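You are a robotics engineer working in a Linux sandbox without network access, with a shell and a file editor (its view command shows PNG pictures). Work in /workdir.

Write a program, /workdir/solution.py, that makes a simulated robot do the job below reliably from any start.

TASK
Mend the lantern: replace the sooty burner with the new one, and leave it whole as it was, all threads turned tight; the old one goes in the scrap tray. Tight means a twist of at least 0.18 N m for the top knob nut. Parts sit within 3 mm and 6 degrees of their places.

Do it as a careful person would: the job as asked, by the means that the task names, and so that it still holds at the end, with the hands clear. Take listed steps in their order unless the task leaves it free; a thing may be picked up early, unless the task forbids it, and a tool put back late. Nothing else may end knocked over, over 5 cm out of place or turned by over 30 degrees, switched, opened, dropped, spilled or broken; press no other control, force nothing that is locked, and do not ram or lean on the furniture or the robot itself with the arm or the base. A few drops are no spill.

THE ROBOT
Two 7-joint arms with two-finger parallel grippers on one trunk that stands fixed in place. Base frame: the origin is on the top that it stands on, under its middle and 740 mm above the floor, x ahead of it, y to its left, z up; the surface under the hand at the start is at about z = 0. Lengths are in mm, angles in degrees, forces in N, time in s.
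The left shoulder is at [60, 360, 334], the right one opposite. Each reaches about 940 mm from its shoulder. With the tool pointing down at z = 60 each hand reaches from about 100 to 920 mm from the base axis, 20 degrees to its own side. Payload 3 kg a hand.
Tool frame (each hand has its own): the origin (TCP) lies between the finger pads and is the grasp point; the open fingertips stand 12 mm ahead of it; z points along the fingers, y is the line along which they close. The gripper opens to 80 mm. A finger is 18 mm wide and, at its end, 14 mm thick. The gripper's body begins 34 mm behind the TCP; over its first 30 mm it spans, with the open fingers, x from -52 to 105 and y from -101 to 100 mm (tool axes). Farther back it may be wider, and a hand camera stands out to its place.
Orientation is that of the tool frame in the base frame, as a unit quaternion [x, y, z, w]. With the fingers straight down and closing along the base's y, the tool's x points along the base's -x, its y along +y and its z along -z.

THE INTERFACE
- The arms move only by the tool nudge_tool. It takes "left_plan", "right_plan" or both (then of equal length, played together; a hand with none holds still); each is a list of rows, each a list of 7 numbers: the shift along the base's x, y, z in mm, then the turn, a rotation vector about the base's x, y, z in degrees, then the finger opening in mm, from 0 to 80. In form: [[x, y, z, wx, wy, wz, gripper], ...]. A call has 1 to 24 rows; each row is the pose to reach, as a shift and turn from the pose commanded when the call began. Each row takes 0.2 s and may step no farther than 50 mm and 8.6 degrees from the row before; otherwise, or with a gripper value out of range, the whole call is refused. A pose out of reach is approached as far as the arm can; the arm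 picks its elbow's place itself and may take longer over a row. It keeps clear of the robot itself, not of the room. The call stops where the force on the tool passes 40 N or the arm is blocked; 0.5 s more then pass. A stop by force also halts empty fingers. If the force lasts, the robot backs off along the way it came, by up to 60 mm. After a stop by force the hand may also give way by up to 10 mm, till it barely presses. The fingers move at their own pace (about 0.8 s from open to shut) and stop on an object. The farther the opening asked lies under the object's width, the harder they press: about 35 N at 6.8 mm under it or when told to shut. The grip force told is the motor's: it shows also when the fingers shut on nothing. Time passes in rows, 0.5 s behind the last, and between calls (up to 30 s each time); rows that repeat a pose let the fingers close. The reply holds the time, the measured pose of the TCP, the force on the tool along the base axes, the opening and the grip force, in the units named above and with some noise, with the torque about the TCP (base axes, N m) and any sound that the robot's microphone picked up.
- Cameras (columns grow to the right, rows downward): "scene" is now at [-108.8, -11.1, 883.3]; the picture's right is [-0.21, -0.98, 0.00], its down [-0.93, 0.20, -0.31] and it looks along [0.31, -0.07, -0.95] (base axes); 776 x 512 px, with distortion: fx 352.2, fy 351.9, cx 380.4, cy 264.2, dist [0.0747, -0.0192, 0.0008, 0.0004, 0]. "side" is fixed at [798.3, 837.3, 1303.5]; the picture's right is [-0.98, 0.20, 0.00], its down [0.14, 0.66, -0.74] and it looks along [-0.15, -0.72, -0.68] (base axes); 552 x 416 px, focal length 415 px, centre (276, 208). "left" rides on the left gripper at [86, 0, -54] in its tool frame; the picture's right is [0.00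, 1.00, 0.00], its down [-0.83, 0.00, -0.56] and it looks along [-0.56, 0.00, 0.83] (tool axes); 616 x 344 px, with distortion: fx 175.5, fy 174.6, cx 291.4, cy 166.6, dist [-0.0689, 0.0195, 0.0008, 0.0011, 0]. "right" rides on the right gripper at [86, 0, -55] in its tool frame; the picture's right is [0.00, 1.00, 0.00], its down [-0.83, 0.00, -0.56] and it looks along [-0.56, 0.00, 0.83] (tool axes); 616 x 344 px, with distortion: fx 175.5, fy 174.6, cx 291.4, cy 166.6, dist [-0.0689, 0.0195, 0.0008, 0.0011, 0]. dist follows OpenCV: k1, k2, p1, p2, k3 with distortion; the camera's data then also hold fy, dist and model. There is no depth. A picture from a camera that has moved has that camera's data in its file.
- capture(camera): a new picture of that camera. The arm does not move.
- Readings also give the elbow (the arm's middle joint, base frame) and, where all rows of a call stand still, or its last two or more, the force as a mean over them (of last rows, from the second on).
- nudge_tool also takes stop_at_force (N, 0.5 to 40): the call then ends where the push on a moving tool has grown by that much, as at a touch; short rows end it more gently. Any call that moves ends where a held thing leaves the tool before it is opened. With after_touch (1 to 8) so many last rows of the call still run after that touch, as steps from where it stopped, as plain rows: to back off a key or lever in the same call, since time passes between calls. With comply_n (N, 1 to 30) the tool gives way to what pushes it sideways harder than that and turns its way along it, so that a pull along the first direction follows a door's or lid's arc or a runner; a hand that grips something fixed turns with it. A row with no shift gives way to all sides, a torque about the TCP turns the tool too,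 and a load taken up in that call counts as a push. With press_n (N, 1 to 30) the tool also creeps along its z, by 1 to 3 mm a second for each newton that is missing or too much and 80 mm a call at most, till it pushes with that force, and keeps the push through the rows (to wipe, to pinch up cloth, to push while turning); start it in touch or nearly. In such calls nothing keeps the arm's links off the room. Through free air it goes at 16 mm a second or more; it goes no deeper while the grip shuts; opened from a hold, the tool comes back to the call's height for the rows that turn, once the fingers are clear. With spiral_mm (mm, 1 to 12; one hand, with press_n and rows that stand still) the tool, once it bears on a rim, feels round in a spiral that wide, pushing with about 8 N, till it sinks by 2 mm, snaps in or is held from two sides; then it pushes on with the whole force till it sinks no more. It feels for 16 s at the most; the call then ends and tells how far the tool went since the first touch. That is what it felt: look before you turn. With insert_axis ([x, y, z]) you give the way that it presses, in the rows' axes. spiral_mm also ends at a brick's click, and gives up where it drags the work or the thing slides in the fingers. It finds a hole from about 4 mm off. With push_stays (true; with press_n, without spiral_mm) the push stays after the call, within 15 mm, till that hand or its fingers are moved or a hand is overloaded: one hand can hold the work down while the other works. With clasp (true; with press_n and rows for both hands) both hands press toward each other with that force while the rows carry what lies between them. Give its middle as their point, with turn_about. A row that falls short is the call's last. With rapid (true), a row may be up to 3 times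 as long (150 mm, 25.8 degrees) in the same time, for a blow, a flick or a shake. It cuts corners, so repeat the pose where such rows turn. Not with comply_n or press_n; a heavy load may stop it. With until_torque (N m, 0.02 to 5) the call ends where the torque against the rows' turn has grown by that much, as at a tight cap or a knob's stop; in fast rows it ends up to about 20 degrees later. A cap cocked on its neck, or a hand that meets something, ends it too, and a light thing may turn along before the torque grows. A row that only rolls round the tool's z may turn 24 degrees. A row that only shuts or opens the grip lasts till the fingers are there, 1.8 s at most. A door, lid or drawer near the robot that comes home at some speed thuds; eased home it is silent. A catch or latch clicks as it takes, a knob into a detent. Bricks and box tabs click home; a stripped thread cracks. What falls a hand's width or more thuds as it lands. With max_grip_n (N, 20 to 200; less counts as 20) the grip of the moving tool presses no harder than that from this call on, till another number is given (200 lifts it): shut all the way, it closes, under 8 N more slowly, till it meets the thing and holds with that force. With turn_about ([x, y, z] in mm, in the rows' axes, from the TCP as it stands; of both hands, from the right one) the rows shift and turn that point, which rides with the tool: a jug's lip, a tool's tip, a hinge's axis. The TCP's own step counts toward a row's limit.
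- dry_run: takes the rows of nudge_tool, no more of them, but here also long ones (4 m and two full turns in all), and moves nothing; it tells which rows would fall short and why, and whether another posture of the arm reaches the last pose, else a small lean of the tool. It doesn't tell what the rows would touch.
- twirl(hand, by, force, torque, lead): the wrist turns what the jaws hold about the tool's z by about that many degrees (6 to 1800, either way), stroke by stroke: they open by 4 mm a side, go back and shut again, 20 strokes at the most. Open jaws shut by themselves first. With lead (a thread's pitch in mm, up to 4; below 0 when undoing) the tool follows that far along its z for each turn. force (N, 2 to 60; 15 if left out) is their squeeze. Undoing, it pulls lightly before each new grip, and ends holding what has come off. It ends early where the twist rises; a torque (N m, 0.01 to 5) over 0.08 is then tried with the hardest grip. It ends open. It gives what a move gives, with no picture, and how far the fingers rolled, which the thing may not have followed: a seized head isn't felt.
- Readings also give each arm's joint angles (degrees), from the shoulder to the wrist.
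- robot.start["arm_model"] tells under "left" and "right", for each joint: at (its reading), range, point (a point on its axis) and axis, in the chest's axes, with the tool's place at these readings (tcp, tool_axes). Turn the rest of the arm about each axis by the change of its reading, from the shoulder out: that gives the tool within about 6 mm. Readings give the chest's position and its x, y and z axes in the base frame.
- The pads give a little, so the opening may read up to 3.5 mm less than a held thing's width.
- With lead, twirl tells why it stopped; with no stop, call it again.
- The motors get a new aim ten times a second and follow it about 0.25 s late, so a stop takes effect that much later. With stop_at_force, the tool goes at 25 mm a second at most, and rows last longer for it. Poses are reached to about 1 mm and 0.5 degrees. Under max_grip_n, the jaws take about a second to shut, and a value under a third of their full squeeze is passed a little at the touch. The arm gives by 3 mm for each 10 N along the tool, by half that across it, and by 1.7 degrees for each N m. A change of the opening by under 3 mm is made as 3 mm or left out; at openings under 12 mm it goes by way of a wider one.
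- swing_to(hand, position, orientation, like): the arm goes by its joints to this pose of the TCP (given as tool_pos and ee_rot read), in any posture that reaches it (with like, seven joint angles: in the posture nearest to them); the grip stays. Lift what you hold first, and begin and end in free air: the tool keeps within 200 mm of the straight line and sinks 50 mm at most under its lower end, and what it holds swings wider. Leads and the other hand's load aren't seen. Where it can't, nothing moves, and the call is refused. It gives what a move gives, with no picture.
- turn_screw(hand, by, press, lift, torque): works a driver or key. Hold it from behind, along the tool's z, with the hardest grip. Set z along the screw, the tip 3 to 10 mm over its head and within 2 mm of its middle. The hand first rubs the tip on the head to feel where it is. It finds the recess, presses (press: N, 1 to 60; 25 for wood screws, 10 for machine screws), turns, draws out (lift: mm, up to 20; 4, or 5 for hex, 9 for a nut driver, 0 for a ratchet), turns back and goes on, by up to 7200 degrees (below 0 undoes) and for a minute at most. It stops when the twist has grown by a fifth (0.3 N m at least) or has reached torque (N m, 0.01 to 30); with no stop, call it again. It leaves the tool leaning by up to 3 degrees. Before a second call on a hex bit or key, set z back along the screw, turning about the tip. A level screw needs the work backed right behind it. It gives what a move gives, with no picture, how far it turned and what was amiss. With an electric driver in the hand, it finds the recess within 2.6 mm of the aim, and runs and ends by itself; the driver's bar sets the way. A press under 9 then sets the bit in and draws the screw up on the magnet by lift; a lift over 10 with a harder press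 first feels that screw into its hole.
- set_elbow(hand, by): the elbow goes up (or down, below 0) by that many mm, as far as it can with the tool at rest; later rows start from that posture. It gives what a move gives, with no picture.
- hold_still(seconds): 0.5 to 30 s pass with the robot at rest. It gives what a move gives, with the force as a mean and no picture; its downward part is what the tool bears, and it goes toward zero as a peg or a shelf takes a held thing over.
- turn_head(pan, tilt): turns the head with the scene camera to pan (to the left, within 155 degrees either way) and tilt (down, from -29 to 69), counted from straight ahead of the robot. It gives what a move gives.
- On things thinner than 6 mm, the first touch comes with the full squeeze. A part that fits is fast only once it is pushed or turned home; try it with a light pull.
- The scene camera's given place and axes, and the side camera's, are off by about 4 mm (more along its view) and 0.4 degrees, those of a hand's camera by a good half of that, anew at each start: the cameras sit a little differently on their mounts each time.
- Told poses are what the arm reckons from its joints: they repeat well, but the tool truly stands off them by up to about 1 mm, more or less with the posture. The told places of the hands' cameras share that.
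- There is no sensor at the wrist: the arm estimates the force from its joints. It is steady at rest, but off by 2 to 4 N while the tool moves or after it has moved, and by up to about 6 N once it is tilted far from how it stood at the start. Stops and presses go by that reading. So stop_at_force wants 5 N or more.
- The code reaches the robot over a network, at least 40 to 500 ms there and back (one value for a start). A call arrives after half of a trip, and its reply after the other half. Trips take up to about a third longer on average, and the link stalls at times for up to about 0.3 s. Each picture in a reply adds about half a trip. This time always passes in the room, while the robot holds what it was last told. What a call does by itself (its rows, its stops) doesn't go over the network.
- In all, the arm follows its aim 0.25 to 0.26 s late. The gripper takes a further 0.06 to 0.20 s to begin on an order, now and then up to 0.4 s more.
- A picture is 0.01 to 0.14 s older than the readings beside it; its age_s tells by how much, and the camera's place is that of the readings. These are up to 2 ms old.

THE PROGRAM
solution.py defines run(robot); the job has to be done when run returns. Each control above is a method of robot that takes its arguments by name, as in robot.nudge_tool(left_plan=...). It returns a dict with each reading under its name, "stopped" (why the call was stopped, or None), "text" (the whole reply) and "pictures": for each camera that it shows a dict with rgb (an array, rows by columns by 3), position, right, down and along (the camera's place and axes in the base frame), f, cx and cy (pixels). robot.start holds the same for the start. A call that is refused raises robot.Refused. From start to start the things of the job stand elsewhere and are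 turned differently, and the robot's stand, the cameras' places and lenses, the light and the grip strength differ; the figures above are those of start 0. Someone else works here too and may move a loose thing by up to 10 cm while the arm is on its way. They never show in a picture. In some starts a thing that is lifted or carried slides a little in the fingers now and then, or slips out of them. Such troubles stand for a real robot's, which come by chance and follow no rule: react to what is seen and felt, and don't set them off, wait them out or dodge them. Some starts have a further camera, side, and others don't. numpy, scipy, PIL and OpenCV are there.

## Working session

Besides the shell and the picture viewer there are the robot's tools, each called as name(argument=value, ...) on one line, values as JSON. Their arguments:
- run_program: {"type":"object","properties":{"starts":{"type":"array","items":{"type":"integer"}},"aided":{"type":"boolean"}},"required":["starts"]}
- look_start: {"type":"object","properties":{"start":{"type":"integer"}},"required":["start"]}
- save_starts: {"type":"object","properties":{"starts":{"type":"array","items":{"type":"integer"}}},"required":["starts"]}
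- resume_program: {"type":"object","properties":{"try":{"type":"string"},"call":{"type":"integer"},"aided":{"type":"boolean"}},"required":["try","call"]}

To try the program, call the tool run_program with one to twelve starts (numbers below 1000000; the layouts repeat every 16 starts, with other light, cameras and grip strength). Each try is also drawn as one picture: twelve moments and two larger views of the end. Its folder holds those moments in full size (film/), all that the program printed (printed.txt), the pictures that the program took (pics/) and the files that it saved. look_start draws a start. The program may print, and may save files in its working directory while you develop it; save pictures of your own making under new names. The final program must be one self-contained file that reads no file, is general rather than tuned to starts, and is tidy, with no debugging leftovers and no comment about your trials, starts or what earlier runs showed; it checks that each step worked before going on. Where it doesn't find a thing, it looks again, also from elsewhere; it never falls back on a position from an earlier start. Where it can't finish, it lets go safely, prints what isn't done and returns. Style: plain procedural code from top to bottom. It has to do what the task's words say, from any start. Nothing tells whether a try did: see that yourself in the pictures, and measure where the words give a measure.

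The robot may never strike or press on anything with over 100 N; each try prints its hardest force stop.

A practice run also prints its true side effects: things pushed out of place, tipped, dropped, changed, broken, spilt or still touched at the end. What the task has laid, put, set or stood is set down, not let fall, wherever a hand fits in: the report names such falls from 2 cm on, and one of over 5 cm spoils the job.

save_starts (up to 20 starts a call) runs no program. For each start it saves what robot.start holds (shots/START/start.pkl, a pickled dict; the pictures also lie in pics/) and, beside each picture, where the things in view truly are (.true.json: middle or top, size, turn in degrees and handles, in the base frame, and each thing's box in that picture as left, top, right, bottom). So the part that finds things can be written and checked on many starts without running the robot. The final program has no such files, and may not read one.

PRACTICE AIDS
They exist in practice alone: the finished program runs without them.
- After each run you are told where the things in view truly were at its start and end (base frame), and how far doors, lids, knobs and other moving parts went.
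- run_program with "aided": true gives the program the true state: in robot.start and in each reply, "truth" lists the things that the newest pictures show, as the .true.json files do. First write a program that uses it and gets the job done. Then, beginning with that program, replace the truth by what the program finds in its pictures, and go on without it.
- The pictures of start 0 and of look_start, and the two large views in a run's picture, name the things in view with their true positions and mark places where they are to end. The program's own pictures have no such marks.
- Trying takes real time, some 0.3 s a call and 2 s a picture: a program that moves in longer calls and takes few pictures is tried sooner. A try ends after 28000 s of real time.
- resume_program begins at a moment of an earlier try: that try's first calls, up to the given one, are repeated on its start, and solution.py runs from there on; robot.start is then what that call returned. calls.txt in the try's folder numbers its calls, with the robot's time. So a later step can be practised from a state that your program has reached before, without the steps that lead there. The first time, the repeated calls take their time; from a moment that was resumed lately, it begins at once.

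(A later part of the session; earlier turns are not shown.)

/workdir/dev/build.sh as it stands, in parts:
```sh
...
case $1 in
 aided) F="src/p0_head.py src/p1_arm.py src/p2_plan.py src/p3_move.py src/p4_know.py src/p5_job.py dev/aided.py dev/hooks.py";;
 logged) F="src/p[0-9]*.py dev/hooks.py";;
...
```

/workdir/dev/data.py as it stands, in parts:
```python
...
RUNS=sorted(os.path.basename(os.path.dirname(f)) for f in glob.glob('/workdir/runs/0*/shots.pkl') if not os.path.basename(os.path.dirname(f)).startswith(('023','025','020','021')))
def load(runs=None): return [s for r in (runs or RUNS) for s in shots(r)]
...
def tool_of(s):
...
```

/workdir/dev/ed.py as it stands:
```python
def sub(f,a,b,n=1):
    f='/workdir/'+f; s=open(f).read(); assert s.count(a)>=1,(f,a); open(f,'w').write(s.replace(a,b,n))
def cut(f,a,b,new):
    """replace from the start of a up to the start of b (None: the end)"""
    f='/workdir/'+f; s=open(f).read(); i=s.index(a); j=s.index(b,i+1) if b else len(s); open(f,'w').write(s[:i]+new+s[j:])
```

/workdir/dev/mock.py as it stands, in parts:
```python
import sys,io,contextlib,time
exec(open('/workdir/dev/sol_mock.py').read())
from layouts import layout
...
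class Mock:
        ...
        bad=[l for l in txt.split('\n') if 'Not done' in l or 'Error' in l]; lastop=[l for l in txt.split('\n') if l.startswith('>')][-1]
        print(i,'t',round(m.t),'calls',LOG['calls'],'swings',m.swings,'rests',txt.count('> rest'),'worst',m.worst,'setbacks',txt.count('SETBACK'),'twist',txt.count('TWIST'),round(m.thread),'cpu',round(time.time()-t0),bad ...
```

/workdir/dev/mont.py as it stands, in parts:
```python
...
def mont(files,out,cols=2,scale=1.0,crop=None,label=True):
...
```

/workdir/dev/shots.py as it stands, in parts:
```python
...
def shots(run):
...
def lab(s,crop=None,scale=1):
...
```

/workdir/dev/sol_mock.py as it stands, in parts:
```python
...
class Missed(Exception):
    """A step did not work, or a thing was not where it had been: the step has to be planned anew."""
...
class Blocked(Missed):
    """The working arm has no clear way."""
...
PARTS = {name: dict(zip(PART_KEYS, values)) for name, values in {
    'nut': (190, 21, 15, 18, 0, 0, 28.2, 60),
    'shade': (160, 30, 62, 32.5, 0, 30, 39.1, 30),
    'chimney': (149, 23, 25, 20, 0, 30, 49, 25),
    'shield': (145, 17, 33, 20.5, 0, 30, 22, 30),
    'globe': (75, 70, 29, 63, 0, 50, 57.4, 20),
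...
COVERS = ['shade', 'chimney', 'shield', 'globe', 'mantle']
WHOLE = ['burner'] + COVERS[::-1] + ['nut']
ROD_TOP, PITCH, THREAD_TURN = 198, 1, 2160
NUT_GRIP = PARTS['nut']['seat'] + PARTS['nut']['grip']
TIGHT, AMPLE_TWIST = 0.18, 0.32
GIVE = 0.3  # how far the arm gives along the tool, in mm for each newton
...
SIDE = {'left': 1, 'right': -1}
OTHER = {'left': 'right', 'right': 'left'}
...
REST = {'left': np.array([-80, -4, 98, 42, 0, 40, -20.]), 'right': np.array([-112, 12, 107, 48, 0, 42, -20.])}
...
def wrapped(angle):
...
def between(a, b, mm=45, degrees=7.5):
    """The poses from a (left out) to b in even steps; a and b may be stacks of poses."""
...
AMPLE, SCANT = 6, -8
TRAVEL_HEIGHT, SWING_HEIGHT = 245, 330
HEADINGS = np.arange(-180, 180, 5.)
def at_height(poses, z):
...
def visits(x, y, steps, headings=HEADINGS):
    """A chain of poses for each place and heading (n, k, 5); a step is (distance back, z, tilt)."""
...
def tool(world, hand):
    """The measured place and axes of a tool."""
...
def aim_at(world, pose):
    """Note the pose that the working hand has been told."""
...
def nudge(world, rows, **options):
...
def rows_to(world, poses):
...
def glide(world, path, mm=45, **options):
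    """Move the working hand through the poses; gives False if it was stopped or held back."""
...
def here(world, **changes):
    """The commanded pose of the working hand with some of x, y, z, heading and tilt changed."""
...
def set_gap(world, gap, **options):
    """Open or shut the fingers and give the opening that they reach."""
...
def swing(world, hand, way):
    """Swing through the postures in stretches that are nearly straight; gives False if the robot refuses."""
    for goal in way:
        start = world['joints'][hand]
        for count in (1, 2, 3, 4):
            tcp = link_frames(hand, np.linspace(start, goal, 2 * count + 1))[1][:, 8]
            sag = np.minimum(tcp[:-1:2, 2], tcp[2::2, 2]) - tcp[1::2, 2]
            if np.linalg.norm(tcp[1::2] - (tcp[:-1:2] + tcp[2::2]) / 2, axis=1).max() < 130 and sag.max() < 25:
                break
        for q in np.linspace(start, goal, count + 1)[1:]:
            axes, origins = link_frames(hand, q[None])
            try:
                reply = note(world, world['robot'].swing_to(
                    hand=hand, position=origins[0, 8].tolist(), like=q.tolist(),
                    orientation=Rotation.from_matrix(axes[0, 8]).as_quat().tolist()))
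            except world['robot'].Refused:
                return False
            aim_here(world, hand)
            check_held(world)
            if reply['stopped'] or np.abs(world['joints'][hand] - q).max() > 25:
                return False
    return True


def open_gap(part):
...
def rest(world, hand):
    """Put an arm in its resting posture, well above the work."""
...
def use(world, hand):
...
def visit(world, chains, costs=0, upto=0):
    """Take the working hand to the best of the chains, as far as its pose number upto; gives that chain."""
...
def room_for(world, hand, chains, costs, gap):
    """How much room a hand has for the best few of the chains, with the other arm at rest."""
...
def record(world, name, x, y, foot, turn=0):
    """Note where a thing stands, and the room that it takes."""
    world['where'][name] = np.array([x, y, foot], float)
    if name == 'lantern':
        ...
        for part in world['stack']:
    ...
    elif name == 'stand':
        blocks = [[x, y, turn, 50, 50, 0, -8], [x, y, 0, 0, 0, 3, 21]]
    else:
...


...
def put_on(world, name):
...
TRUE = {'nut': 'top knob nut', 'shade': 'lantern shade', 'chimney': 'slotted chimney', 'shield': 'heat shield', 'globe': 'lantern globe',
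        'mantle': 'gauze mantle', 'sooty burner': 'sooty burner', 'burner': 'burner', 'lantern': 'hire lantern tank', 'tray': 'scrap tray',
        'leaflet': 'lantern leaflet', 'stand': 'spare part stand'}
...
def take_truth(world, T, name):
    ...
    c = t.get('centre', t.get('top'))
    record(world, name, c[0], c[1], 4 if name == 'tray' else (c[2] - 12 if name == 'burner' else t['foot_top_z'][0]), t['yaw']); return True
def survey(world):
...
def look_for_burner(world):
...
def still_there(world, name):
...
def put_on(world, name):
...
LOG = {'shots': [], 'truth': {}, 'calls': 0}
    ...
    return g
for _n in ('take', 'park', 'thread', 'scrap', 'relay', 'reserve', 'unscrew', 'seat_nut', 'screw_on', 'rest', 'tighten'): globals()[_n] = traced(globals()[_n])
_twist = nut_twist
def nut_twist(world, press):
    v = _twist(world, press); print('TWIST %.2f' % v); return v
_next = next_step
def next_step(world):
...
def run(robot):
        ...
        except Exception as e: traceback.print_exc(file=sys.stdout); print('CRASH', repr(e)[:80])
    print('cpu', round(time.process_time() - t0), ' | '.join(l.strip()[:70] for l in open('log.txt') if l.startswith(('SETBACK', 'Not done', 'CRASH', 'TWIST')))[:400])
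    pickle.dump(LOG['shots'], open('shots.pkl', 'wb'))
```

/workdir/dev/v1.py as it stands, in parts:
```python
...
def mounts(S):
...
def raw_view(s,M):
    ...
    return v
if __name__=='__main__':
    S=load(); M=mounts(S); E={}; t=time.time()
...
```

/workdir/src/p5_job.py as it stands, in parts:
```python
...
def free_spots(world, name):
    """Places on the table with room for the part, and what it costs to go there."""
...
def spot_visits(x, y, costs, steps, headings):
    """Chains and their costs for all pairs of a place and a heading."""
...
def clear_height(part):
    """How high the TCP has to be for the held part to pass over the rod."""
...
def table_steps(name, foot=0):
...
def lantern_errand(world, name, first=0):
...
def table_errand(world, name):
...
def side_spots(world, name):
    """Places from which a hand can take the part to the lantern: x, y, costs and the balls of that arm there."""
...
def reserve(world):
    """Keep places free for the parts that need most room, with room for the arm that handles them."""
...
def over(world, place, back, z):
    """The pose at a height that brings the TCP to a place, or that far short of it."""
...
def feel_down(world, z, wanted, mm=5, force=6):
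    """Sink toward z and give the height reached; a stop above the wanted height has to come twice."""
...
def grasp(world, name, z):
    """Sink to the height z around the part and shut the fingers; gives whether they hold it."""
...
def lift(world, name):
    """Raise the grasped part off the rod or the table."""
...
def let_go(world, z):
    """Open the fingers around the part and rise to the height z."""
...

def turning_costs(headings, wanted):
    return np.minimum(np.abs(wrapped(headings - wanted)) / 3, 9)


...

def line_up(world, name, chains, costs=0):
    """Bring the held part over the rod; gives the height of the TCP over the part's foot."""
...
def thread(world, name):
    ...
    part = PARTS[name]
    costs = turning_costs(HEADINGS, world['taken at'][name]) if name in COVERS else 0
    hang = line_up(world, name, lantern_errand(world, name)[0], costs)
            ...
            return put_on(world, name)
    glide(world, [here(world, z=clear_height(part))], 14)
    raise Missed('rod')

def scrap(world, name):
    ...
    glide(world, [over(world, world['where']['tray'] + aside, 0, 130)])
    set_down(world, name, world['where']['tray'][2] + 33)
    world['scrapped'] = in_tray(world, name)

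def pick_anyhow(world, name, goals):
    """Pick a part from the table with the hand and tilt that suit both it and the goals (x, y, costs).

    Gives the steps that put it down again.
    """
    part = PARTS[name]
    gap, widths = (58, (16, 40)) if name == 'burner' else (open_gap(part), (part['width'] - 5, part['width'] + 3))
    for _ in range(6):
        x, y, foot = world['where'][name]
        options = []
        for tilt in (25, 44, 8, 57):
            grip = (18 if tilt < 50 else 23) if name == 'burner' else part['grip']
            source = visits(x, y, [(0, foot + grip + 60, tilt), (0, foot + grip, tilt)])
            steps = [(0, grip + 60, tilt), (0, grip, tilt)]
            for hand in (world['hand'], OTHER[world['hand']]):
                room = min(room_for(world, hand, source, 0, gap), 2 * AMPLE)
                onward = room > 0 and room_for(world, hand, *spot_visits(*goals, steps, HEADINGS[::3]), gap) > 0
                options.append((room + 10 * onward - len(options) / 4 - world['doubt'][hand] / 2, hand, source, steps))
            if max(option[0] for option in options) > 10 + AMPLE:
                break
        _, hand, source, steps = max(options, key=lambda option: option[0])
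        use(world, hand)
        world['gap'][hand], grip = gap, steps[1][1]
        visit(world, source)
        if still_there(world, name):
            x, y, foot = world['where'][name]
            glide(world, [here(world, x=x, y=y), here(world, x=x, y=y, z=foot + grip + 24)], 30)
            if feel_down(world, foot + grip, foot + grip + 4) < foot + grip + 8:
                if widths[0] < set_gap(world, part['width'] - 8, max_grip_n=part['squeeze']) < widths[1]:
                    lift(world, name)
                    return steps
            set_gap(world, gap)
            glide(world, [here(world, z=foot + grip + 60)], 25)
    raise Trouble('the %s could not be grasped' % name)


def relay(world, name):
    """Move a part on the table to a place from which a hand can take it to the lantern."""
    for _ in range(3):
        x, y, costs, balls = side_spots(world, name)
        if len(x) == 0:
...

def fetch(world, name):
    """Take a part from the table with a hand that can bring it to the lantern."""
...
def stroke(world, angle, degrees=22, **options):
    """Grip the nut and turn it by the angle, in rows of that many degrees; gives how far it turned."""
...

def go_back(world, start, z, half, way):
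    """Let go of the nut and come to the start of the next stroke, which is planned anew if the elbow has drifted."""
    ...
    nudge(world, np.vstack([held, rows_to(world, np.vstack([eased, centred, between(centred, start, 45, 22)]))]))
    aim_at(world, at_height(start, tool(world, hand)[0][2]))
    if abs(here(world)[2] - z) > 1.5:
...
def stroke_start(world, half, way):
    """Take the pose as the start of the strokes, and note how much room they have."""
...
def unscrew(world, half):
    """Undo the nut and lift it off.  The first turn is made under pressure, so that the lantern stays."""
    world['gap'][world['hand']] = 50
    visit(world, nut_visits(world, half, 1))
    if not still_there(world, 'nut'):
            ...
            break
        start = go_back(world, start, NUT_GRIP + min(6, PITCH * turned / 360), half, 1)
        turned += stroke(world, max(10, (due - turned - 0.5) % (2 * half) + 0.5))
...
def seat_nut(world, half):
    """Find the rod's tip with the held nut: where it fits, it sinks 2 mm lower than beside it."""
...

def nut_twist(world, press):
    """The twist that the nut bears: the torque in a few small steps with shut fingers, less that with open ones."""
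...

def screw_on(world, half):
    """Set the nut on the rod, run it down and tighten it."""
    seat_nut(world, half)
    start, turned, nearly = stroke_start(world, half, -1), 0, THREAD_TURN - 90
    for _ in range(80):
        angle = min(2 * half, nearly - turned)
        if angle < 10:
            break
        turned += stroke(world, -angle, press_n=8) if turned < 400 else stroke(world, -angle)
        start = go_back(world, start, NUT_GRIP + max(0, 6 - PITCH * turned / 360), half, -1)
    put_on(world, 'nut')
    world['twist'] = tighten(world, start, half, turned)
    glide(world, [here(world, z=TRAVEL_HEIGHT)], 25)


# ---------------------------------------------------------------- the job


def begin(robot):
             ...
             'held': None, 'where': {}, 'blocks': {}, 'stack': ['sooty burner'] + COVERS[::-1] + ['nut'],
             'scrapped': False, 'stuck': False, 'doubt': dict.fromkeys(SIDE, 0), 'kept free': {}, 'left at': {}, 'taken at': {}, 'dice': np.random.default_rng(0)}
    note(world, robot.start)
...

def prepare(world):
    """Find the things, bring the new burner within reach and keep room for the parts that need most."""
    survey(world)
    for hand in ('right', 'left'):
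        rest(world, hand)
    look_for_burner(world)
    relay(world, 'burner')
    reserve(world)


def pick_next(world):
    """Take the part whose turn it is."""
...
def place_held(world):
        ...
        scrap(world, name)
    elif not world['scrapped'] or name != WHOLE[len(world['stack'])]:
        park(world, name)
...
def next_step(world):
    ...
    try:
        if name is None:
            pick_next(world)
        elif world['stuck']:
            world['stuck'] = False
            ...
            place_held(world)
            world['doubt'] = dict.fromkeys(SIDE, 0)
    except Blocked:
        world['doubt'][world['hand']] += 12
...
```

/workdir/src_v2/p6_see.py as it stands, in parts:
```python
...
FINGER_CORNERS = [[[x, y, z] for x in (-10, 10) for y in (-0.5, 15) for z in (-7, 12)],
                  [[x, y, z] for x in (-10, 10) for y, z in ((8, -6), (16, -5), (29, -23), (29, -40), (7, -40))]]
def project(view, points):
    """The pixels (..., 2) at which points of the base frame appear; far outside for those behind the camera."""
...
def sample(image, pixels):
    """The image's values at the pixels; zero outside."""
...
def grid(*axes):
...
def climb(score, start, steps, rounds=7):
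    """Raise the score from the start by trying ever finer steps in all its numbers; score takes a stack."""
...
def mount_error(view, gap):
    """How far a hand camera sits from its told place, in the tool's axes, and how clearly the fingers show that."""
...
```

```bash
cd /workdir; cat > /tmp/e.py <<'E'
import sys; sys.path.insert(0,'/workdir/dev')
from ed import *
f='src/p5_job.py'
cut(f,"def go_back(","    aim_at(world, at_height(start, tool",'''def release(world):
    """Ease the press on the nut and open the fingers; gives the twist that they bore."""
    hand = world['hand']
    torque, eased = world['reply'][hand + '_torque'][2], here(world, z=tool(world, hand)[0][2])
    rows = rows_to(world, np.array([eased, eased]))
    world['held'], world['gap'][hand], rows[1, 6] = None, 40, 40
    nudge(world, rows)
    aim_at(world, eased)
    return torque - world['reply'][hand + '_torque'][2]


def go_back(world, start, z, half, way):
    """Come to the start of the next stroke, which is planned anew if the elbow has drifted."""
    hand, start = world['hand'], at_height(start, z)
    centred = start + [0, 0, 0, way * half + wrapped(here(world)[3] - start[3] - way * half), 0]
    nudge(world, rows_to(world, np.vstack([centred, between(centred, start, 45, 22)])))
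''')
sub(f,"""        start = go_back(world, start, NUT_GRIP + min(6,""","""        release(world)
        start = go_back(world, start, NUT_GRIP + min(6,""")
cut(f,"def nut_twist(","# ---------------------------------------------------------------- the job",'''def screw_on(world, half):
    """Set the nut on the rod and run it down.  The last strokes are short and press on it, so that the lantern stays."""
    seat_nut(world, half)
    start, turned, twists = stroke_start(world, half, -1), 0, [0, 0, 0]
    put_on(world, 'nut')
    while np.mean(twists[-3:]) < TIGHT + 0.06 and len(twists) < 150 and turned < THREAD_TURN + 1100:
        angle = min(2 * half, THREAD_TURN - 70 - turned)
        if angle < 20:
            turned += stroke(world, -20, 4, press_n=11)
        else:
            turned += stroke(world, -angle, press_n=8) if turned < 400 else stroke(world, -angle)
        twists.append(release(world) * (angle < 20))
        start = go_back(world, start, NUT_GRIP + max(0, 6 - PITCH * turned / 360), half, -1)
    world['twist'] = np.mean(twists[-3:])
    glide(world, [here(world, z=TRAVEL_HEIGHT)], 25)


''')
sub('src/p0_head.py',"TIGHT, AMPLE_TWIST = 0.18, 0.32","TIGHT = 0.18")
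sub('dev/hooks.py',", 'tighten')",")")
sub('dev/hooks.py',"_twist = nut_twist\ndef nut_twist(world, press):\n    v = _twist(world, press); print('TWIST %.2f' % v); return v\n","""_release = release
def release(world):
    v = _release(world); T = {t['name']: t['yaw'] for t in world['reply'].get('truth') or []}
    print('twist %.2f' % v, 'tank', T.get('hire lantern tank'), 'rel', wrapped(T.get('hire lantern tank', 0) - T.get('top knob nut', 0))); return v
""")
sub('dev/hooks.py',"'Not done', 'CRASH', 'TWIST')))[:400])","'Not done', 'CRASH')))[:300], 'twist', round(LOG['world'].get('twist', -1), 2))")
sub('dev/mock.py',"txt.count('TWIST'),","")
sub('src/p4_know.py',"blocks = [[x, y, turn, 50, 50, 0, -8], [x, y, 0, 0, 0, 3, 21]]","blocks = [[x, y, turn, 50, 50, 0, 13], [x, y, 0, 0, 0, 3, 21]]")
E
python3 /tmp/e.py; cd dev; cat > d5.py <<'E'
exec(open('mock.py').read().split("if __name__")[0])
for i in range(16):
    m=Mock(i,0); w=begin(m); survey(w); w['joints']=dict(REST); take_truth(w,m.T,'burner'); take_truth(w,m.T,'stand'); w['blocks'].pop('stand',0)
    x,y,foot=w['where']['burner']; out=[]
    for h in ('right','left'):
      for tilt in (-15,8,25,44,50,53,57): out.append(round(room_for(w,h,visits(x,y,[(0,foot+78,tilt),(0,foot+18,tilt)]),0,58)))
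    print(i,w['where']['burner'],m.T['burner']['tilt'],out[:7],out[7:],flush=True)
E
./build.sh aided dev/sol_mock.py; python3 d5.py
```

```text
1288 dev/sol_mock.py
0 [ 127. -545.    6.] 23 [-6, -28, -1, 10, 14, 17, 18] [-28, -28, -28, -28, -28, -28, -28]
1 [ 195. -345.    9.] 0 [-28, -28, -28, -4, -1, 1, 4] [-28, -28, -28, -28, -28, -28, -28]
2 [ 193. -412.    6.] 27 [-28, -28, -28, -3, 1, 3, 5] [-28, -28, -28, -28, -28, -28, -28]
3 [ 219. -375.    9.] 0 [-28, -28, -28, 1, 4, 5, 6] [-28, -28, -28, -28, -28, -28, -28]
4 [ 247. -391.    9.] 0 [-8, -28, -3, 9, 11, 11, 11] [-28, -28, -28, -5, -28, -28, -28]
5 [ 245. -383.    9.] 0 [-28, -28, -3, 1, 3, 5, 7] [-15, -28, -28, -7, -28, -28, -28]
6 [ 248. -355.    9.] 0 [-8, -28, -5, 4, 6, 7, 8] [4, -28, -7, -28, -28, -28, -28]
7 [ 175. -282.    0.] 0 [-28, -28, -28, -4, 0, 2, 4] [-3, -28, -28, 0, 7, 11, 19]
8 [ 238. -306.    9.] 0 [-28, -28, -4, 2, 4, 5, 4] [11, -7, 7, 8, -4, -5, -4]
9 [ 260. -442.    9.] 0 [-3, -28, 3, 15, 16, 16, 16] [-28, -28, -28, 1, 4, 6, 4]
10 [ 195. -335.    9.] 0 [-28, -28, -28, -4, 0, 2, 4] [-28, -28, -28, -28, -28, -28, -28]
11 [ 176. -417.    9.] 0 [-28, -28, -28, -28, -3, -1, 3] [-28, -28, -28, -28, -28, -28, -28]
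12 [ 261. -476.    9.] 0 [0, -5, 7, 18, 17, 18, 19] [-28, -28, -28, -28, -28, -28, -28]
13 [ 164. -265.    9.] 0 [-28, -28, -28, -3, 0, 2, 5] [6, -28, -28, 11, 18, 23, 25]
14 [ 229. -538.    0.] 0 [3, -3, 9, 20, 21, 21, 24] [-28, -28, -28, -28, -28, -28, -28]
15 [ 146. -481.    7.] 29 [-28, -28, -28, -2, 2, 4, 6] [-28, -28, -28, -28, -28, -28, -28]
```

```bash
cd /workdir; cat > /tmp/e.py <<'E'
import sys; sys.path.insert(0,'/workdir/dev')
from ed import *
f='src/p5_job.py'
cut(f,"def turning_costs(","def line_up(",'''def turning_costs(world, name, wanted):
    """What each heading costs: the wanted one least, those that have failed most."""
    costs = sum(12. * (np.abs(wrapped(HEADINGS - heading)) < 25) for heading in world['failed'].get(name, []))
    return costs + (0 * HEADINGS if wanted is None else np.minimum(np.abs(wrapped(HEADINGS - wanted)) / 3, 9))


def fail(world, name):
    world['failed'].setdefault(name, []).append(here(world)[3])
    raise Missed(name)


def take(world, name):
    """Pick a part from the lantern or from the table."""
    part = PARTS[name]
    world['gap'][world['hand']], world['steps'] = open_gap(part), table_steps(name)
    chains = (lantern_errand(world, name, 1) if name in world['stack'] else table_errand(world, name))[0]
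    chain = visit(world, chains, turning_costs(world, name, world['left at'].get(name)))
    if not still_there(world, name):
        raise Missed(name)
    x, y, foot = world['where'][name]
    glide(world, [over(world, (x, y), part['back'], chain[0, 2])])
    if not grasp(world, name, foot + part['grip']):
        fail(world, name)
    world['taken at'][name] = world['taken at'].get(name, 0) + here(world)[3] - world['left at'].pop(name, 0)
    lift(world, name)


def set_down(world, z):
    """Lower the held part till it stands, which it should with the TCP at z, and let go of it."""
    glide(world, [here(world, z=z + 16)], 25)
    feel_down(world, z - 7, z + 2, 1.5)
    let_go(world, z + 55)


def park(world, name, spots=None):
    """Stand the held part on the best of the spots (x, y, costs), or on any free place of the table."""
    visit(world, *spot_visits(*(spots or free_spots(world, name)), world['steps'], HEADINGS[::3]))
    back, z, _ = world['steps'][-1]
    record(world, name, *over(world, here(world), -back, 0)[:2], 0)
    world['left at'][name] = here(world)[3]
    world['kept free'].pop(name, None)
    set_down(world, z)
    still_there(world, name)


''')
sub(f,"costs = turning_costs(HEADINGS, world['taken at'][name]) if name in COVERS else 0","costs = turning_costs(world, 'rod', world['taken at'][name] if name in COVERS else None)")
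sub(f,"""    glide(world, [here(world, z=clear_height(part))], 14)
    raise Missed('rod')""","""    glide(world, [here(world, z=clear_height(part))], 14)
    fail(world, 'rod')""")
sub(f,"set_down(world, name, world['where']['tray'][2] + 33)","set_down(world, world['where']['tray'][2] + 33)")
cut(f,"def pick_anyhow(","def fetch(",'''def pick_anyhow(world, name, goals):
    """Pick a part from the table with the hand and tilt that suit both it and the goals (x, y, costs)."""
    part, (x, y, foot), options = PARTS[name], world['where'][name], []
    gap, grip, widths = (58, 18, (16, 40)) if 'burner' in name else (open_gap(part), part['grip'], part['width'] + np.array([-5, 3]))
    stand = world['blocks'].pop('stand', np.zeros((0, 7)))
    costs = turning_costs(world, name, None)
    for back, tilt in ((2, 44), (4, 53), (2, 25), (0, 8)):
        source = visits(x, y, [(back, foot + grip + 60, tilt), (back, foot + grip, tilt)])
        steps = [(back, grip + 60, tilt), (back, grip, tilt)]
        for hand in (world['hand'], OTHER[world['hand']]):
            room = min(room_for(world, hand, source, costs, gap), 2 * AMPLE)
            onward = room > SCANT and room_for(world, hand, *spot_visits(*goals, steps, HEADINGS[::3]), gap) > 0
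            options.append((room + 10 * onward - len(options) / 4 - world['doubt'][hand] / 2, hand, source, steps))
        if max(option[0] for option in options) > 10 + AMPLE:
            break
    _, hand, source, world['steps'] = max(options, key=lambda option: option[0])
    use(world, hand)
    world['gap'][hand] = gap
    visit(world, source, costs)
    world['blocks']['stand'] = stand
    if not still_there(world, name):
        raise Missed(name)
    x, y, foot = world['where'][name]
    glide(world, [over(world, (x, y), world['steps'][0][0], foot + grip + rise) for rise in (60, 24)], 30)
    if feel_down(world, foot + grip, foot + grip + 4) < foot + grip + 8:
        if widths[0] < set_gap(world, part['width'] - 8, max_grip_n=part['squeeze']) < widths[1]:
            return lift(world, name)
    set_gap(world, gap)
    glide(world, [here(world, z=foot + grip + 60)], 25)
    fail(world, name)


def relay(world, name):
    """Move a part on the table to a place from which a hand can take it to the lantern."""
    for _ in range(3):
        x, y, costs, balls = side_spots(world, name)
        if len(x) == 0:
            raise Blocked('there is no room on the table for the %s' % name)
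        pick_anyhow(world, name, (x, y, costs))
        goals = spot_visits(x, y, costs, world['steps'], HEADINGS[::3])
        if room_for(world, world['hand'], *goals, open_gap(PARTS[name])) > 0:
            park(world, name, (x, y, costs))
            spot = world['where'][name]
            world['kept free'][name] = balls[(np.hypot(x - spot[0], y - spot[1]) + costs / 10).argmin()]
            del world['left at'][name]
            return
        free_x, free_y, _ = free_spots(world, name)
        park(world, name, (free_x, free_y, np.hypot(free_x - x[0], free_y - y[0]) / 30))
    raise Blocked('the %s could not be brought within reach' % name)


''')
cut(f,"def prepare(","def pick_next(",'''def prepare(world):
    """Bring the new burner within reach and keep room for the parts that need most."""
    relay(world, 'burner')
    reserve(world)
    world['prepared'] = True


''')
sub(f,"""    elif not world['scrapped'] or name != WHOLE[len(world['stack'])]:""","""    elif not world['scrapped'] or name != WHOLE[len(world['stack'])] or world['steps'] != table_steps(name):""")
sub(f,"""        if name is None:
            pick_next(world)
""","""        if name is None:
            (pick_next if world['prepared'] else prepare)(world)
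""")
sub(f,"""            world['doubt'] = dict.fromkeys(SIDE, 0)
""","""            world['doubt'], world['failed'] = dict.fromkeys(SIDE, 0), {}
""")
sub(f,"""    prepare(world)
    setbacks = 0
""","""    survey(world)
    for hand in ('right', 'left'):
        rest(world, hand)
    look_for_burner(world)
    setbacks = 0
""")
sub(f,"'scrapped': False, 'stuck': False,","'prepared': False, 'scrapped': False, 'stuck': False, 'failed': {},")
sub(f,"""    world['gap'][world['hand']] = 50
    visit(world, nut_visits""","""    world['gap'][world['hand']], world['steps'] = 50, table_steps('nut')
    visit(world, nut_visits""")
E
python3 /tmp/e.py; dev/build.sh aided dev/sol_mock.py; cd dev; (OMP_NUM_THREADS=1 python3 mock.py 0 0 1 2 3 4 5 6 7 > /tmp/m0.txt 2>&1 &  OMP_NUM_THREADS=1 python3 mock.py 0 8 9 10 11 12 13 14 15 > /tmp/m1.txt 2>&1; wait); cat /tmp/m0.txt /tmp/m1.txt
```

```text
1288 dev/sol_mock.py
0 t 939 calls 587 swings 54 rests 5 worst (-6, 'stand8:-6', 18) setbacks 0 twist 2210 cpu 49 [] 
1 t 732 calls 426 swings 44 rests 7 worst (-8, 'self8-2:-8', 21) setbacks 0 twist 2208 cpu 40 [] 
2 t 779 calls 484 swings 32 rests 3 worst (-4, 'self8-2:-4', 22) setbacks 0 twist 2210 cpu 37 [] 
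3 t 707 calls 417 swings 37 rests 3 worst (-3, 'stand8:-3', 19) setbacks 0 twist 2208 cpu 41 [] 
4 t 832 calls 466 swings 59 rests 7 worst (-2, 'q4:-2', 232) setbacks 0 twist 2208 cpu 55 [] 
5 t 821 calls 453 swings 69 rests 9 worst (3, 'other6-3:3', 114) setbacks 0 twist 2208 cpu 49 [] 
6 t 985 calls 686 swings 24 rests 3 worst (4, 'leaflet8:4', 414) setbacks 0 twist 2208 cpu 41 [] 
7 t 698 calls 411 swings 33 rests 6 worst (0, 'q4:0', 194) setbacks 0 twist 2208 cpu 45 [] 
8 t 690 calls 423 swings 23 rests 3 worst (-5, 'stand8:-5', 23) setbacks 0 twist 2200 cpu 41 [] 
9 t 666 calls 403 swings 24 rests 3 worst (7, 'shield8:7', 205) setbacks 0 twist 2208 cpu 35 [] 
10 t 903 calls 572 swings 43 rests 5 worst (-7, 'self8-2:-7', 21) setbacks 0 twist 2210 cpu 44 [] 
11 t 644 calls 393 swings 17 rests 2 worst (-2, 'self8-2:-2', 14) setbacks 0 twist 2208 cpu 38 [] 
12 t 690 calls 405 swings 29 rests 5 worst (5, 'room4:5', 323) setbacks 0 twist 2208 cpu 37 [] 
13 t 695 calls 406 swings 30 rests 6 worst (5, 'q4:5', 198) setbacks 0 twist 2208 cpu 39 [] 
14 t 718 calls 420 swings 34 rests 5 worst (2, 'mast5z462r22:2', 354) setbacks 0 twist 2208 cpu 52 [] 
15 t 744 calls 429 swings 45 rests 3 worst (-6, 'stand8:-6', 18) setbacks 0 twist 2208 cpu 52 [] 
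```

```bash
cd /workdir/dev; python3 - <<'E'
from data import *
S=shots('026_start17'); print([s['label'] for s in S])
L=[s for s in S if s['camera']!='scene' and s['label'].startswith(('look','find'))]
mont([lab(s,(100,0,500,344),0.85) for s in L[:20]],'/workdir/pics/a.png',5)
E
```

```text
['survey', 'survey rest', 'find burner', 'look burner', 'look burner', 'look nut', 'held nut', 'look nut', 'look shade', 'held shade', 'look shade', 'look chimney', 'held chimney', 'look chimney', 'look shield', 'held shield', 'look shield', 'look globe', 'held globe', 'look globe', 'look mantle', 'held mantle', 'look mantle', 'look sooty burner', 'look tray', 'in tray', 'look burner', 'look lantern', 'held burner', 'after burner', 'look mantle', 'look lantern', 'held mantle', 'after mantle', 'look globe', 'look lantern', 'held globe', 'after globe', 'look shield', 'look lantern', 'held shield', 'after shield', 'look chimney', 'look lantern', 'held chimney', 'after chimney', 'look shade', 'look lantern', 'held shade', 'after shade', 'look nut', 'look lantern', 'held nut', 'after nut', 'end']
```

View /workdir/pics/a.png

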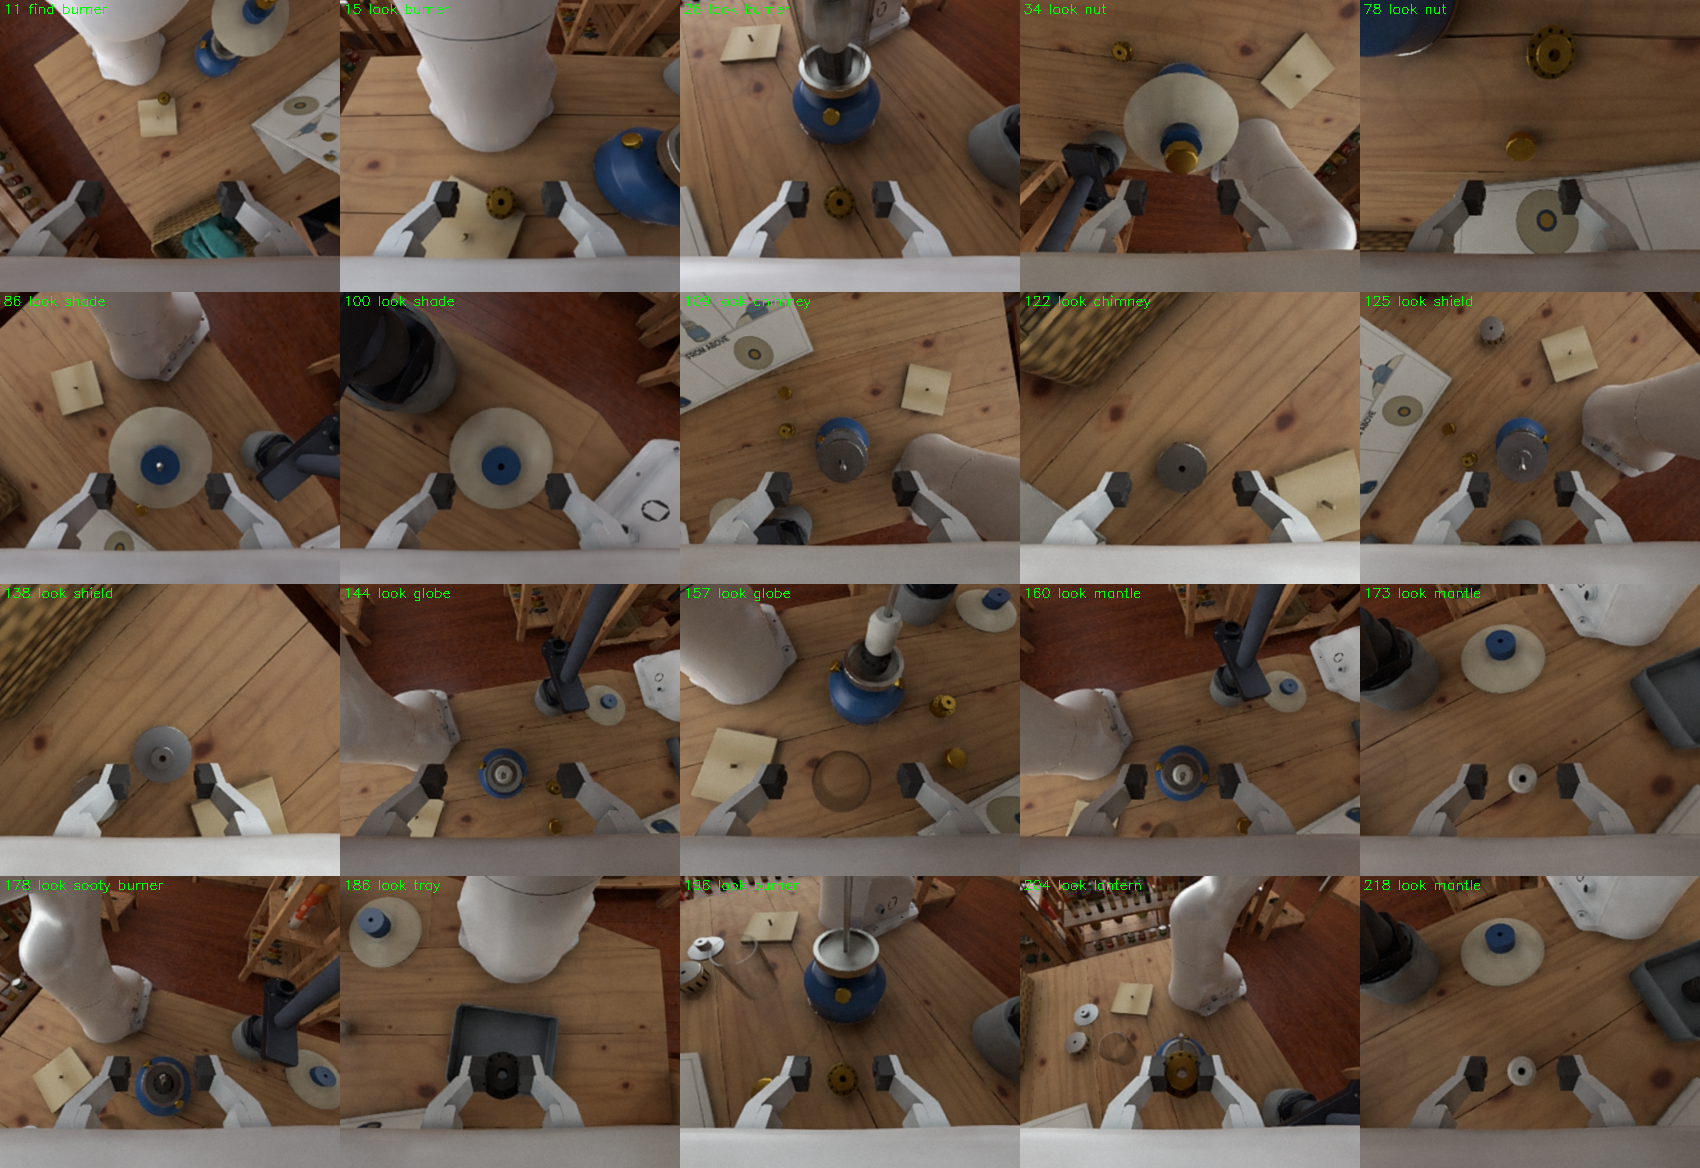

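```bash
cd /workdir/dev; python3 - <<'E'
from data import *
S=shots('026_start11')
L=[s for s in S if s['camera']!='scene' and s['label'].startswith(('look','held'))]
out=[]
for n in ('nut','shade','chimney','shield','globe','mantle','burner'):
    a=[s for s in L if s['label']=='look '+n]; h=[s for s in L if s['label']=='held '+n]
    for s in (a[0],a[-1],h[-1]):
        im=lab(s,(201,130,381,310) if n!='nut' or s['label']!='look nut' else (201,90,381,270),1.55); out.append(np.clip((im/255.)**0.75*255,0,255).astype(np.uint8))
mont(out,'/workdir/pics/a.png',6)
E
```

```text
(no output)
```

View /workdir/pics/a.png

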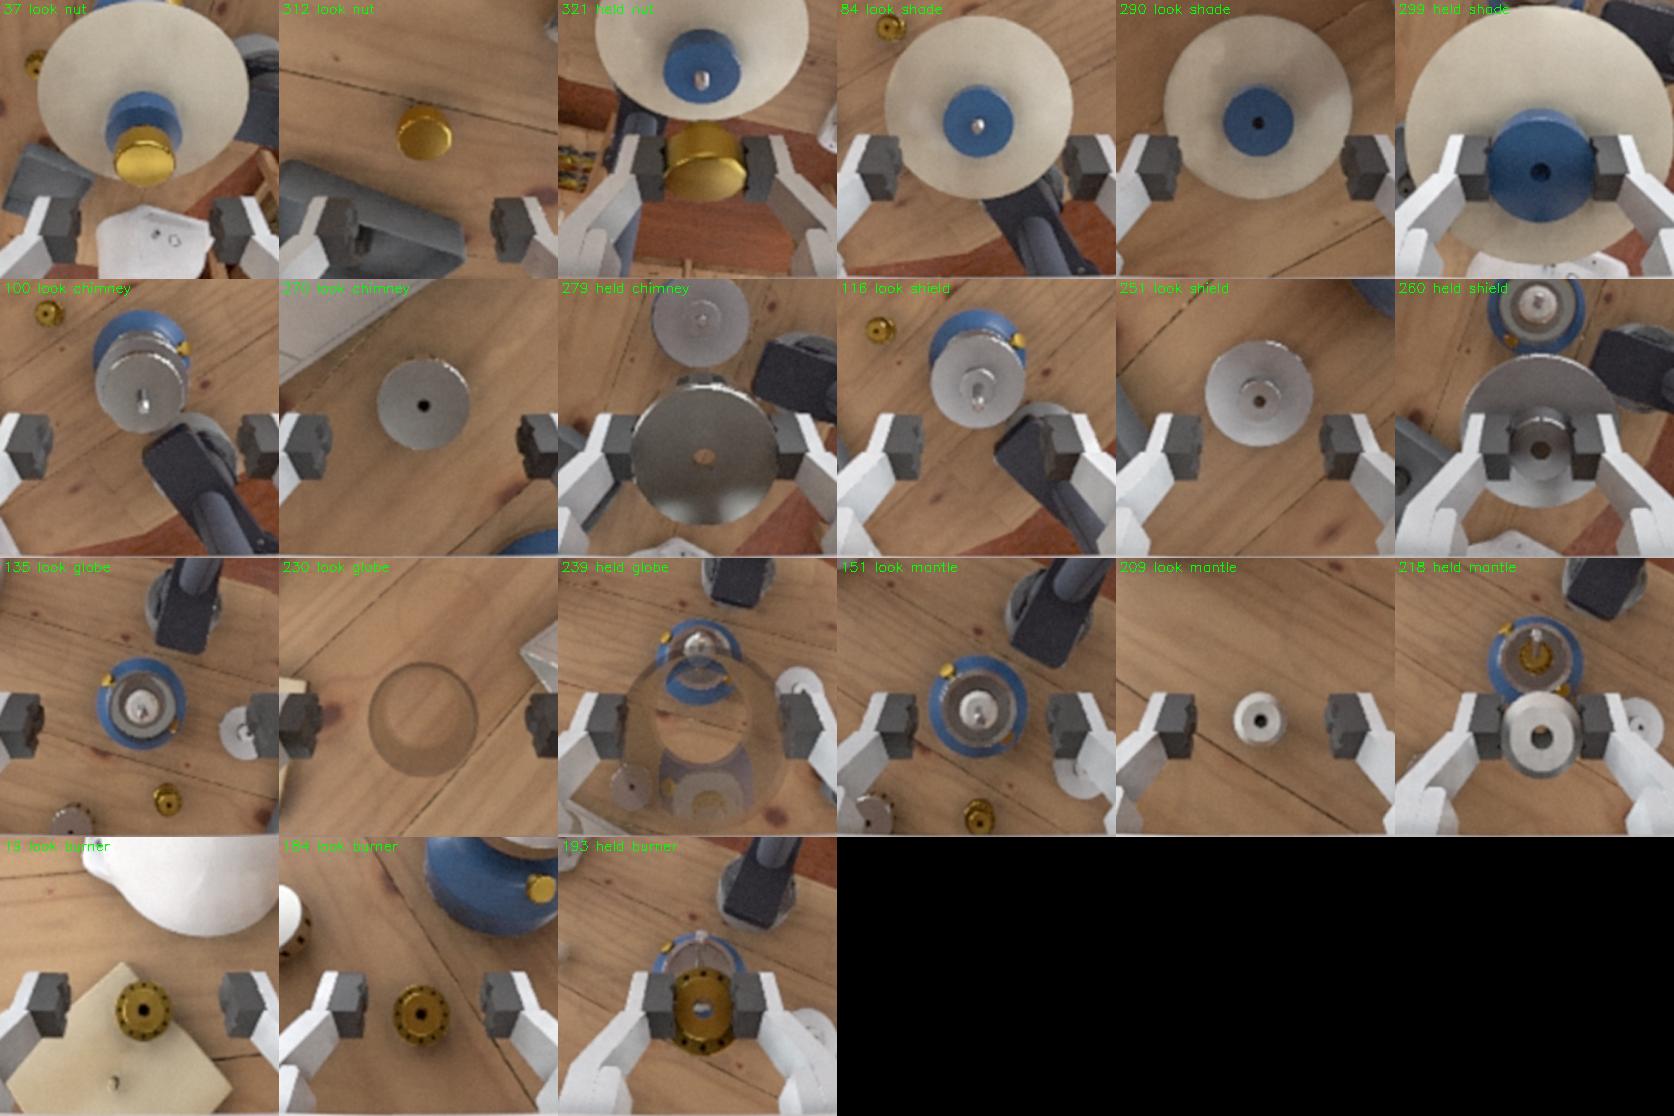

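```bash
cd /workdir; cat >> src/p6_see.py <<'E'


def edge_maps(colour):
    """How strongly, and in which direction, the colour changes: the doubled angle's cosine and sine, and the strength."""
    smooth = cv2.GaussianBlur(np.sqrt(colour + 0.05), (0, 0), 0.6)
    gx, gy = cv2.Scharr(smooth, -1, 1, 0) / 32, cv2.Scharr(smooth, -1, 0, 1) / 32
    return np.dstack([(gx * gx - gy * gy).sum(2), (2 * gx * gy).sum(2), (gx * gx + gy * gy).sum(2)])


def finger_mask(view, gap):
    """One where a hand camera sees past its own gripper."""
    mask = np.ones(view['colour'].shape[:2], np.uint8)
    mask[int(view['cy'] + 0.72 * view['f']):] = 0
    for side in (1, -1):
        for corners in FINGER_CORNERS:
            points = view['tcp'] + ((np.array(corners) + [0, gap / 2, 0]) * [1, side, 1]) @ view['tool'].T
            cv2.fillConvexPoly(mask, cv2.convexHull(project(view, points).round().astype(np.int32)), 0)
    return cv2.erode(mask, np.ones((3, 3))).astype(np.float32)
E
cd dev; cat > v2.py <<'E'
from v1 import *
S=load(); M=mounts(S)
try: ERR=pickle.load(open('/tmp/ERR.pkl','rb'))
except Exception: ERR={}
for s in S:
    k=(s['run'],s['camera'],s['call'])
    if s['camera']!='scene' and k not in ERR: ERR[k]=mount_error(raw_view(s,M),tool_of(s)[2])
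pickle.dump(ERR,open('/tmp/ERR.pkl','wb'))
MERR={}
for s in S:
    if s['camera']!='scene' and s['held'] is None: MERR.setdefault((s['run'],s['camera']),[]).append(ERR[s['run'],s['camera'],s['call']][0])
MERR={k:np.median(v,0) for k,v in MERR.items()}
BIAS=np.zeros(3)
def view_of(s,bias=None):
    v=raw_view(s,M); v['free']=np.ones(v['colour'].shape[:2],np.float32)
    if s['camera']!='scene':
        e=MERR[s['run'],s['camera']]; v['place']=v['place']+v['tool']@e; v['free']=finger_mask(v,tool_of(s)[2]); v['place']=v['place']-v['tool']@(BIAS if bias is None else bias)
    v['J']=edge_maps(v['colour']); return v
def true_foot(s,n):
    t=s['T'].get(TRUE[n])
    if t is None or t.get('tilt',0)>2 or 'foot_top_z' not in t: return None
    return np.array([*t['centre'][:2],t['foot_top_z'][0]])
if __name__=='__main__':
    print(len(S),len(RUNS)); L=[s for s in S if s['label'] in('held shield','look globe','held burner')][::17][:6]; out=[]
    for s in L:
        v=view_of(s); im=s['picture']['rgb'][:,:,::-1].copy(); im[v['free']==0,1]=200; out.append(im)
    mont(out,'/workdir/pics/a.png',3,0.9)
E
time python3 v2.py
```

```text
892 24
real	0m54.197s
user	0m47.049s
sys	0m7.056s
```

View /workdir/pics/a.png

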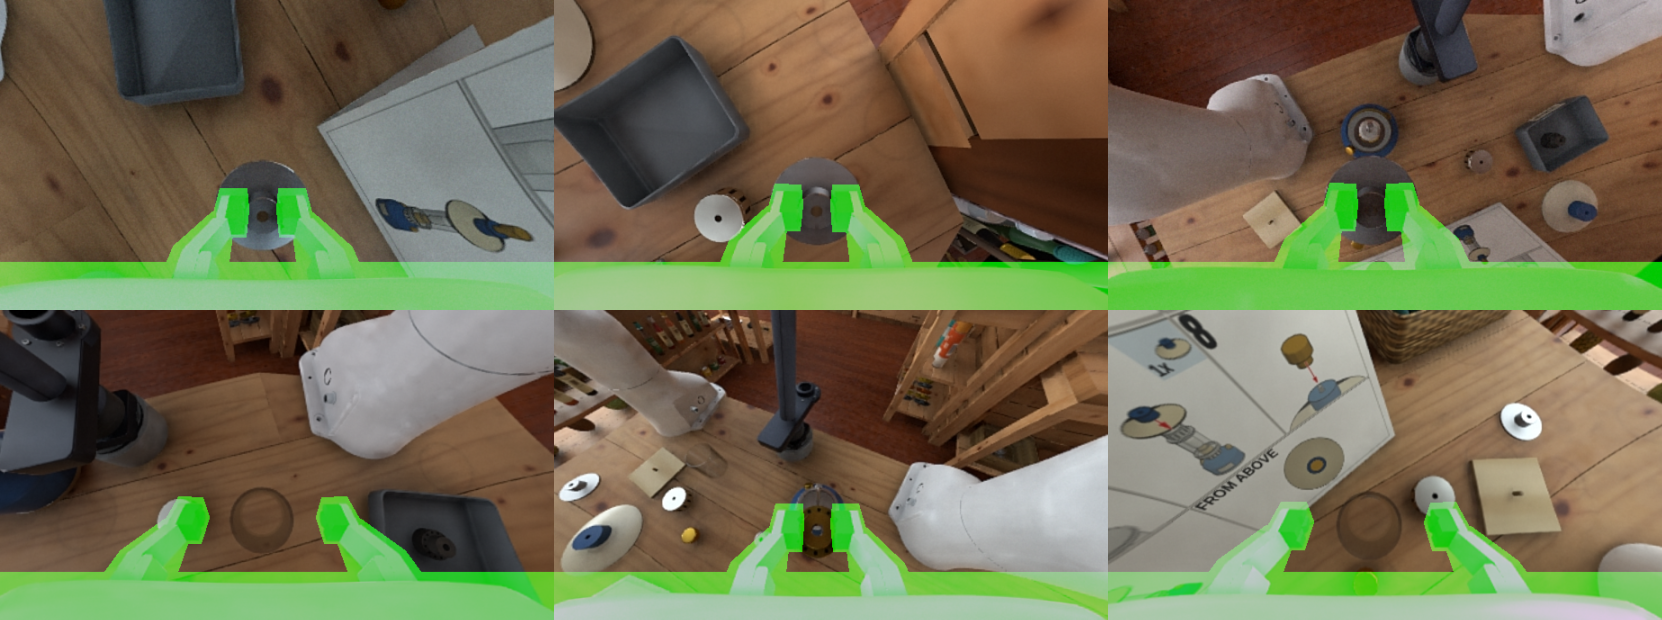

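```bash
cd /workdir; sed -i "s/0.72 \* view\['f'\]/0.77 * view['f']/" src/p6_see.py; cd dev; cat > v3.py <<'E'
from v2 import *
RINGS={'nut':[(14,21),(14,9)],'shade':[(62,1),(19.5,30),(3.5,30)],'chimney':[(24.5,23),(3.5,23)],'shield':[(33,3),(11,17),(3.5,17)],'globe':[(29,70),(29,0)],
 'mantle':[(13,30),(3.5,36)],'burner':[(17,14),(10,24),(3.5,24)],'sooty burner':[(17,14),(3.5,24)],'lantern':[(55,25),(35,81)]}
ang=np.linspace(0,2*np.pi,40,endpoint=False); U=np.c_[np.cos(ang),np.sin(ang),0*ang]; Tn=np.c_[-np.sin(ang),np.cos(ang),0*ang]
def resp(v,rings,places,c=0.02,power=1):
    rings=np.array(rings,float); loc=rings[:,None,:1]*U+rings[:,None,1:]*[0,0,1]
    P=places[:,None,None]+loc; px=project(v,P); d=project(v,P+Tn*.5)-px; d/=np.linalg.norm(d,axis=-1,keepdims=True)+1e-9
    J=sample(v['J'],px); w=sample(v['free'],px)>.99
    e=((d[...,1]**2-d[...,0]**2)*J[...,0]-2*d[...,0]*d[...,1]*J[...,1])/(J[...,2]+c*c)**power
    return (e*w).sum(-1),w.sum(-1)
def fit(v,n,p):
    f=lambda P:resp(v,RINGS[n],P,power=.75)[0].sum(1)
    G=p+grid(np.arange(-4,4.1,1),np.arange(-4,4.1,1),[0]); return climb(f,G[f(G).argmax()],[.6,.6,0],5)
if __name__=='__main__':
    H={'nut':21,'shade':30,'chimney':23,'shield':17,'globe':70,'mantle':36,'burner':24,'lantern':200}; R={'shade':68,'lantern':62}
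    ACC={}; RES=[]
    for s in S:
        if s['camera']=='scene': continue
        v=None
        for n in H:
            p=true_foot(s,n)
            if p is None or 'box' not in s['T'][TRUE[n]]: continue
            if n=='lantern':
                if len(s['stack'])>1 or np.linalg.norm(s['picture']['position']-p)>400: continue
            elif n in s['stack'] or np.linalg.norm(s['picture']['position']-p)>230: continue
            v=v or view_of(s); q=fit(v,n,p)
            if np.abs(q-p).max()>3.5: continue
            RES.append((n,s['held']==n,(q-p)@v['tool']))
            rz=grid(np.arange(1,R.get(n,38),.5),np.arange(-4,H[n]+5,1. if n!='lantern' else 2.)); a,w=resp(v,rz,q[None],power=.75)
            A=ACC.setdefault(n,[0,0,rz,0]); A[0]=A[0]+a[0]; A[1]=A[1]+w[0]; A[3]+=1
    pickle.dump((ACC,RES),open('/tmp/ACC.pkl','wb'))
    out=[]
    for n,(a,w,rz,k) in ACC.items():
        m=(a/np.maximum(w,1)).reshape(len(np.unique(rz[:,0])),-1).T[::-1]; im=cv2.applyColorMap(np.clip(m/m.max()*255,0,255).astype(np.uint8),cv2.COLORMAP_JET)
        sc=3 if n not in('shade','lantern') else 3; im=cv2.resize(im,None,fx=sc,fy=2*sc if n!='lantern' else 4,interpolation=cv2.INTER_NEAREST); cv2.putText(im,'%s %d'%(n,k),(2,12),0,.45,(255,255,255),1); out.append(im)
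        from scipy.ndimage import maximum_filter
        m=m[::-1].T; pk=np.flatnonzero((m==maximum_filter(m,(3,7)))&(m>.15*m.max())); print(n,k,[(float(rz[i,0]),float(rz[i,1]),round(float(m.ravel()[i]),2)) for i in pk])
        for h in (0,1):
            r=np.array([x[2] for x in RES if x[0]==n and x[1]==h])
            if len(r): print('   held',h,len(r),r.mean(0),r.std(0))
    mont(out,'/workdir/pics/a.png',4)
E
time python3 v3.py
```

```text
Traceback (most recent call last):
  File "/workdir/dev/v3.py", line 41, in <module>
    mont(out,'/workdir/pics/a.png',4)
    ~~~~^^^^^^^^^^^^^^^^^^^^^^^^^^^^^
  File "/workdir/dev/mont.py", line 10, in mont
    H=max(i.shape[0] for i in ims);W=max(i.shape[1] for i in ims)
ValueError: max() iterable argument is empty

real	0m6.780s
user	0m5.805s
sys	0m0.843s
```

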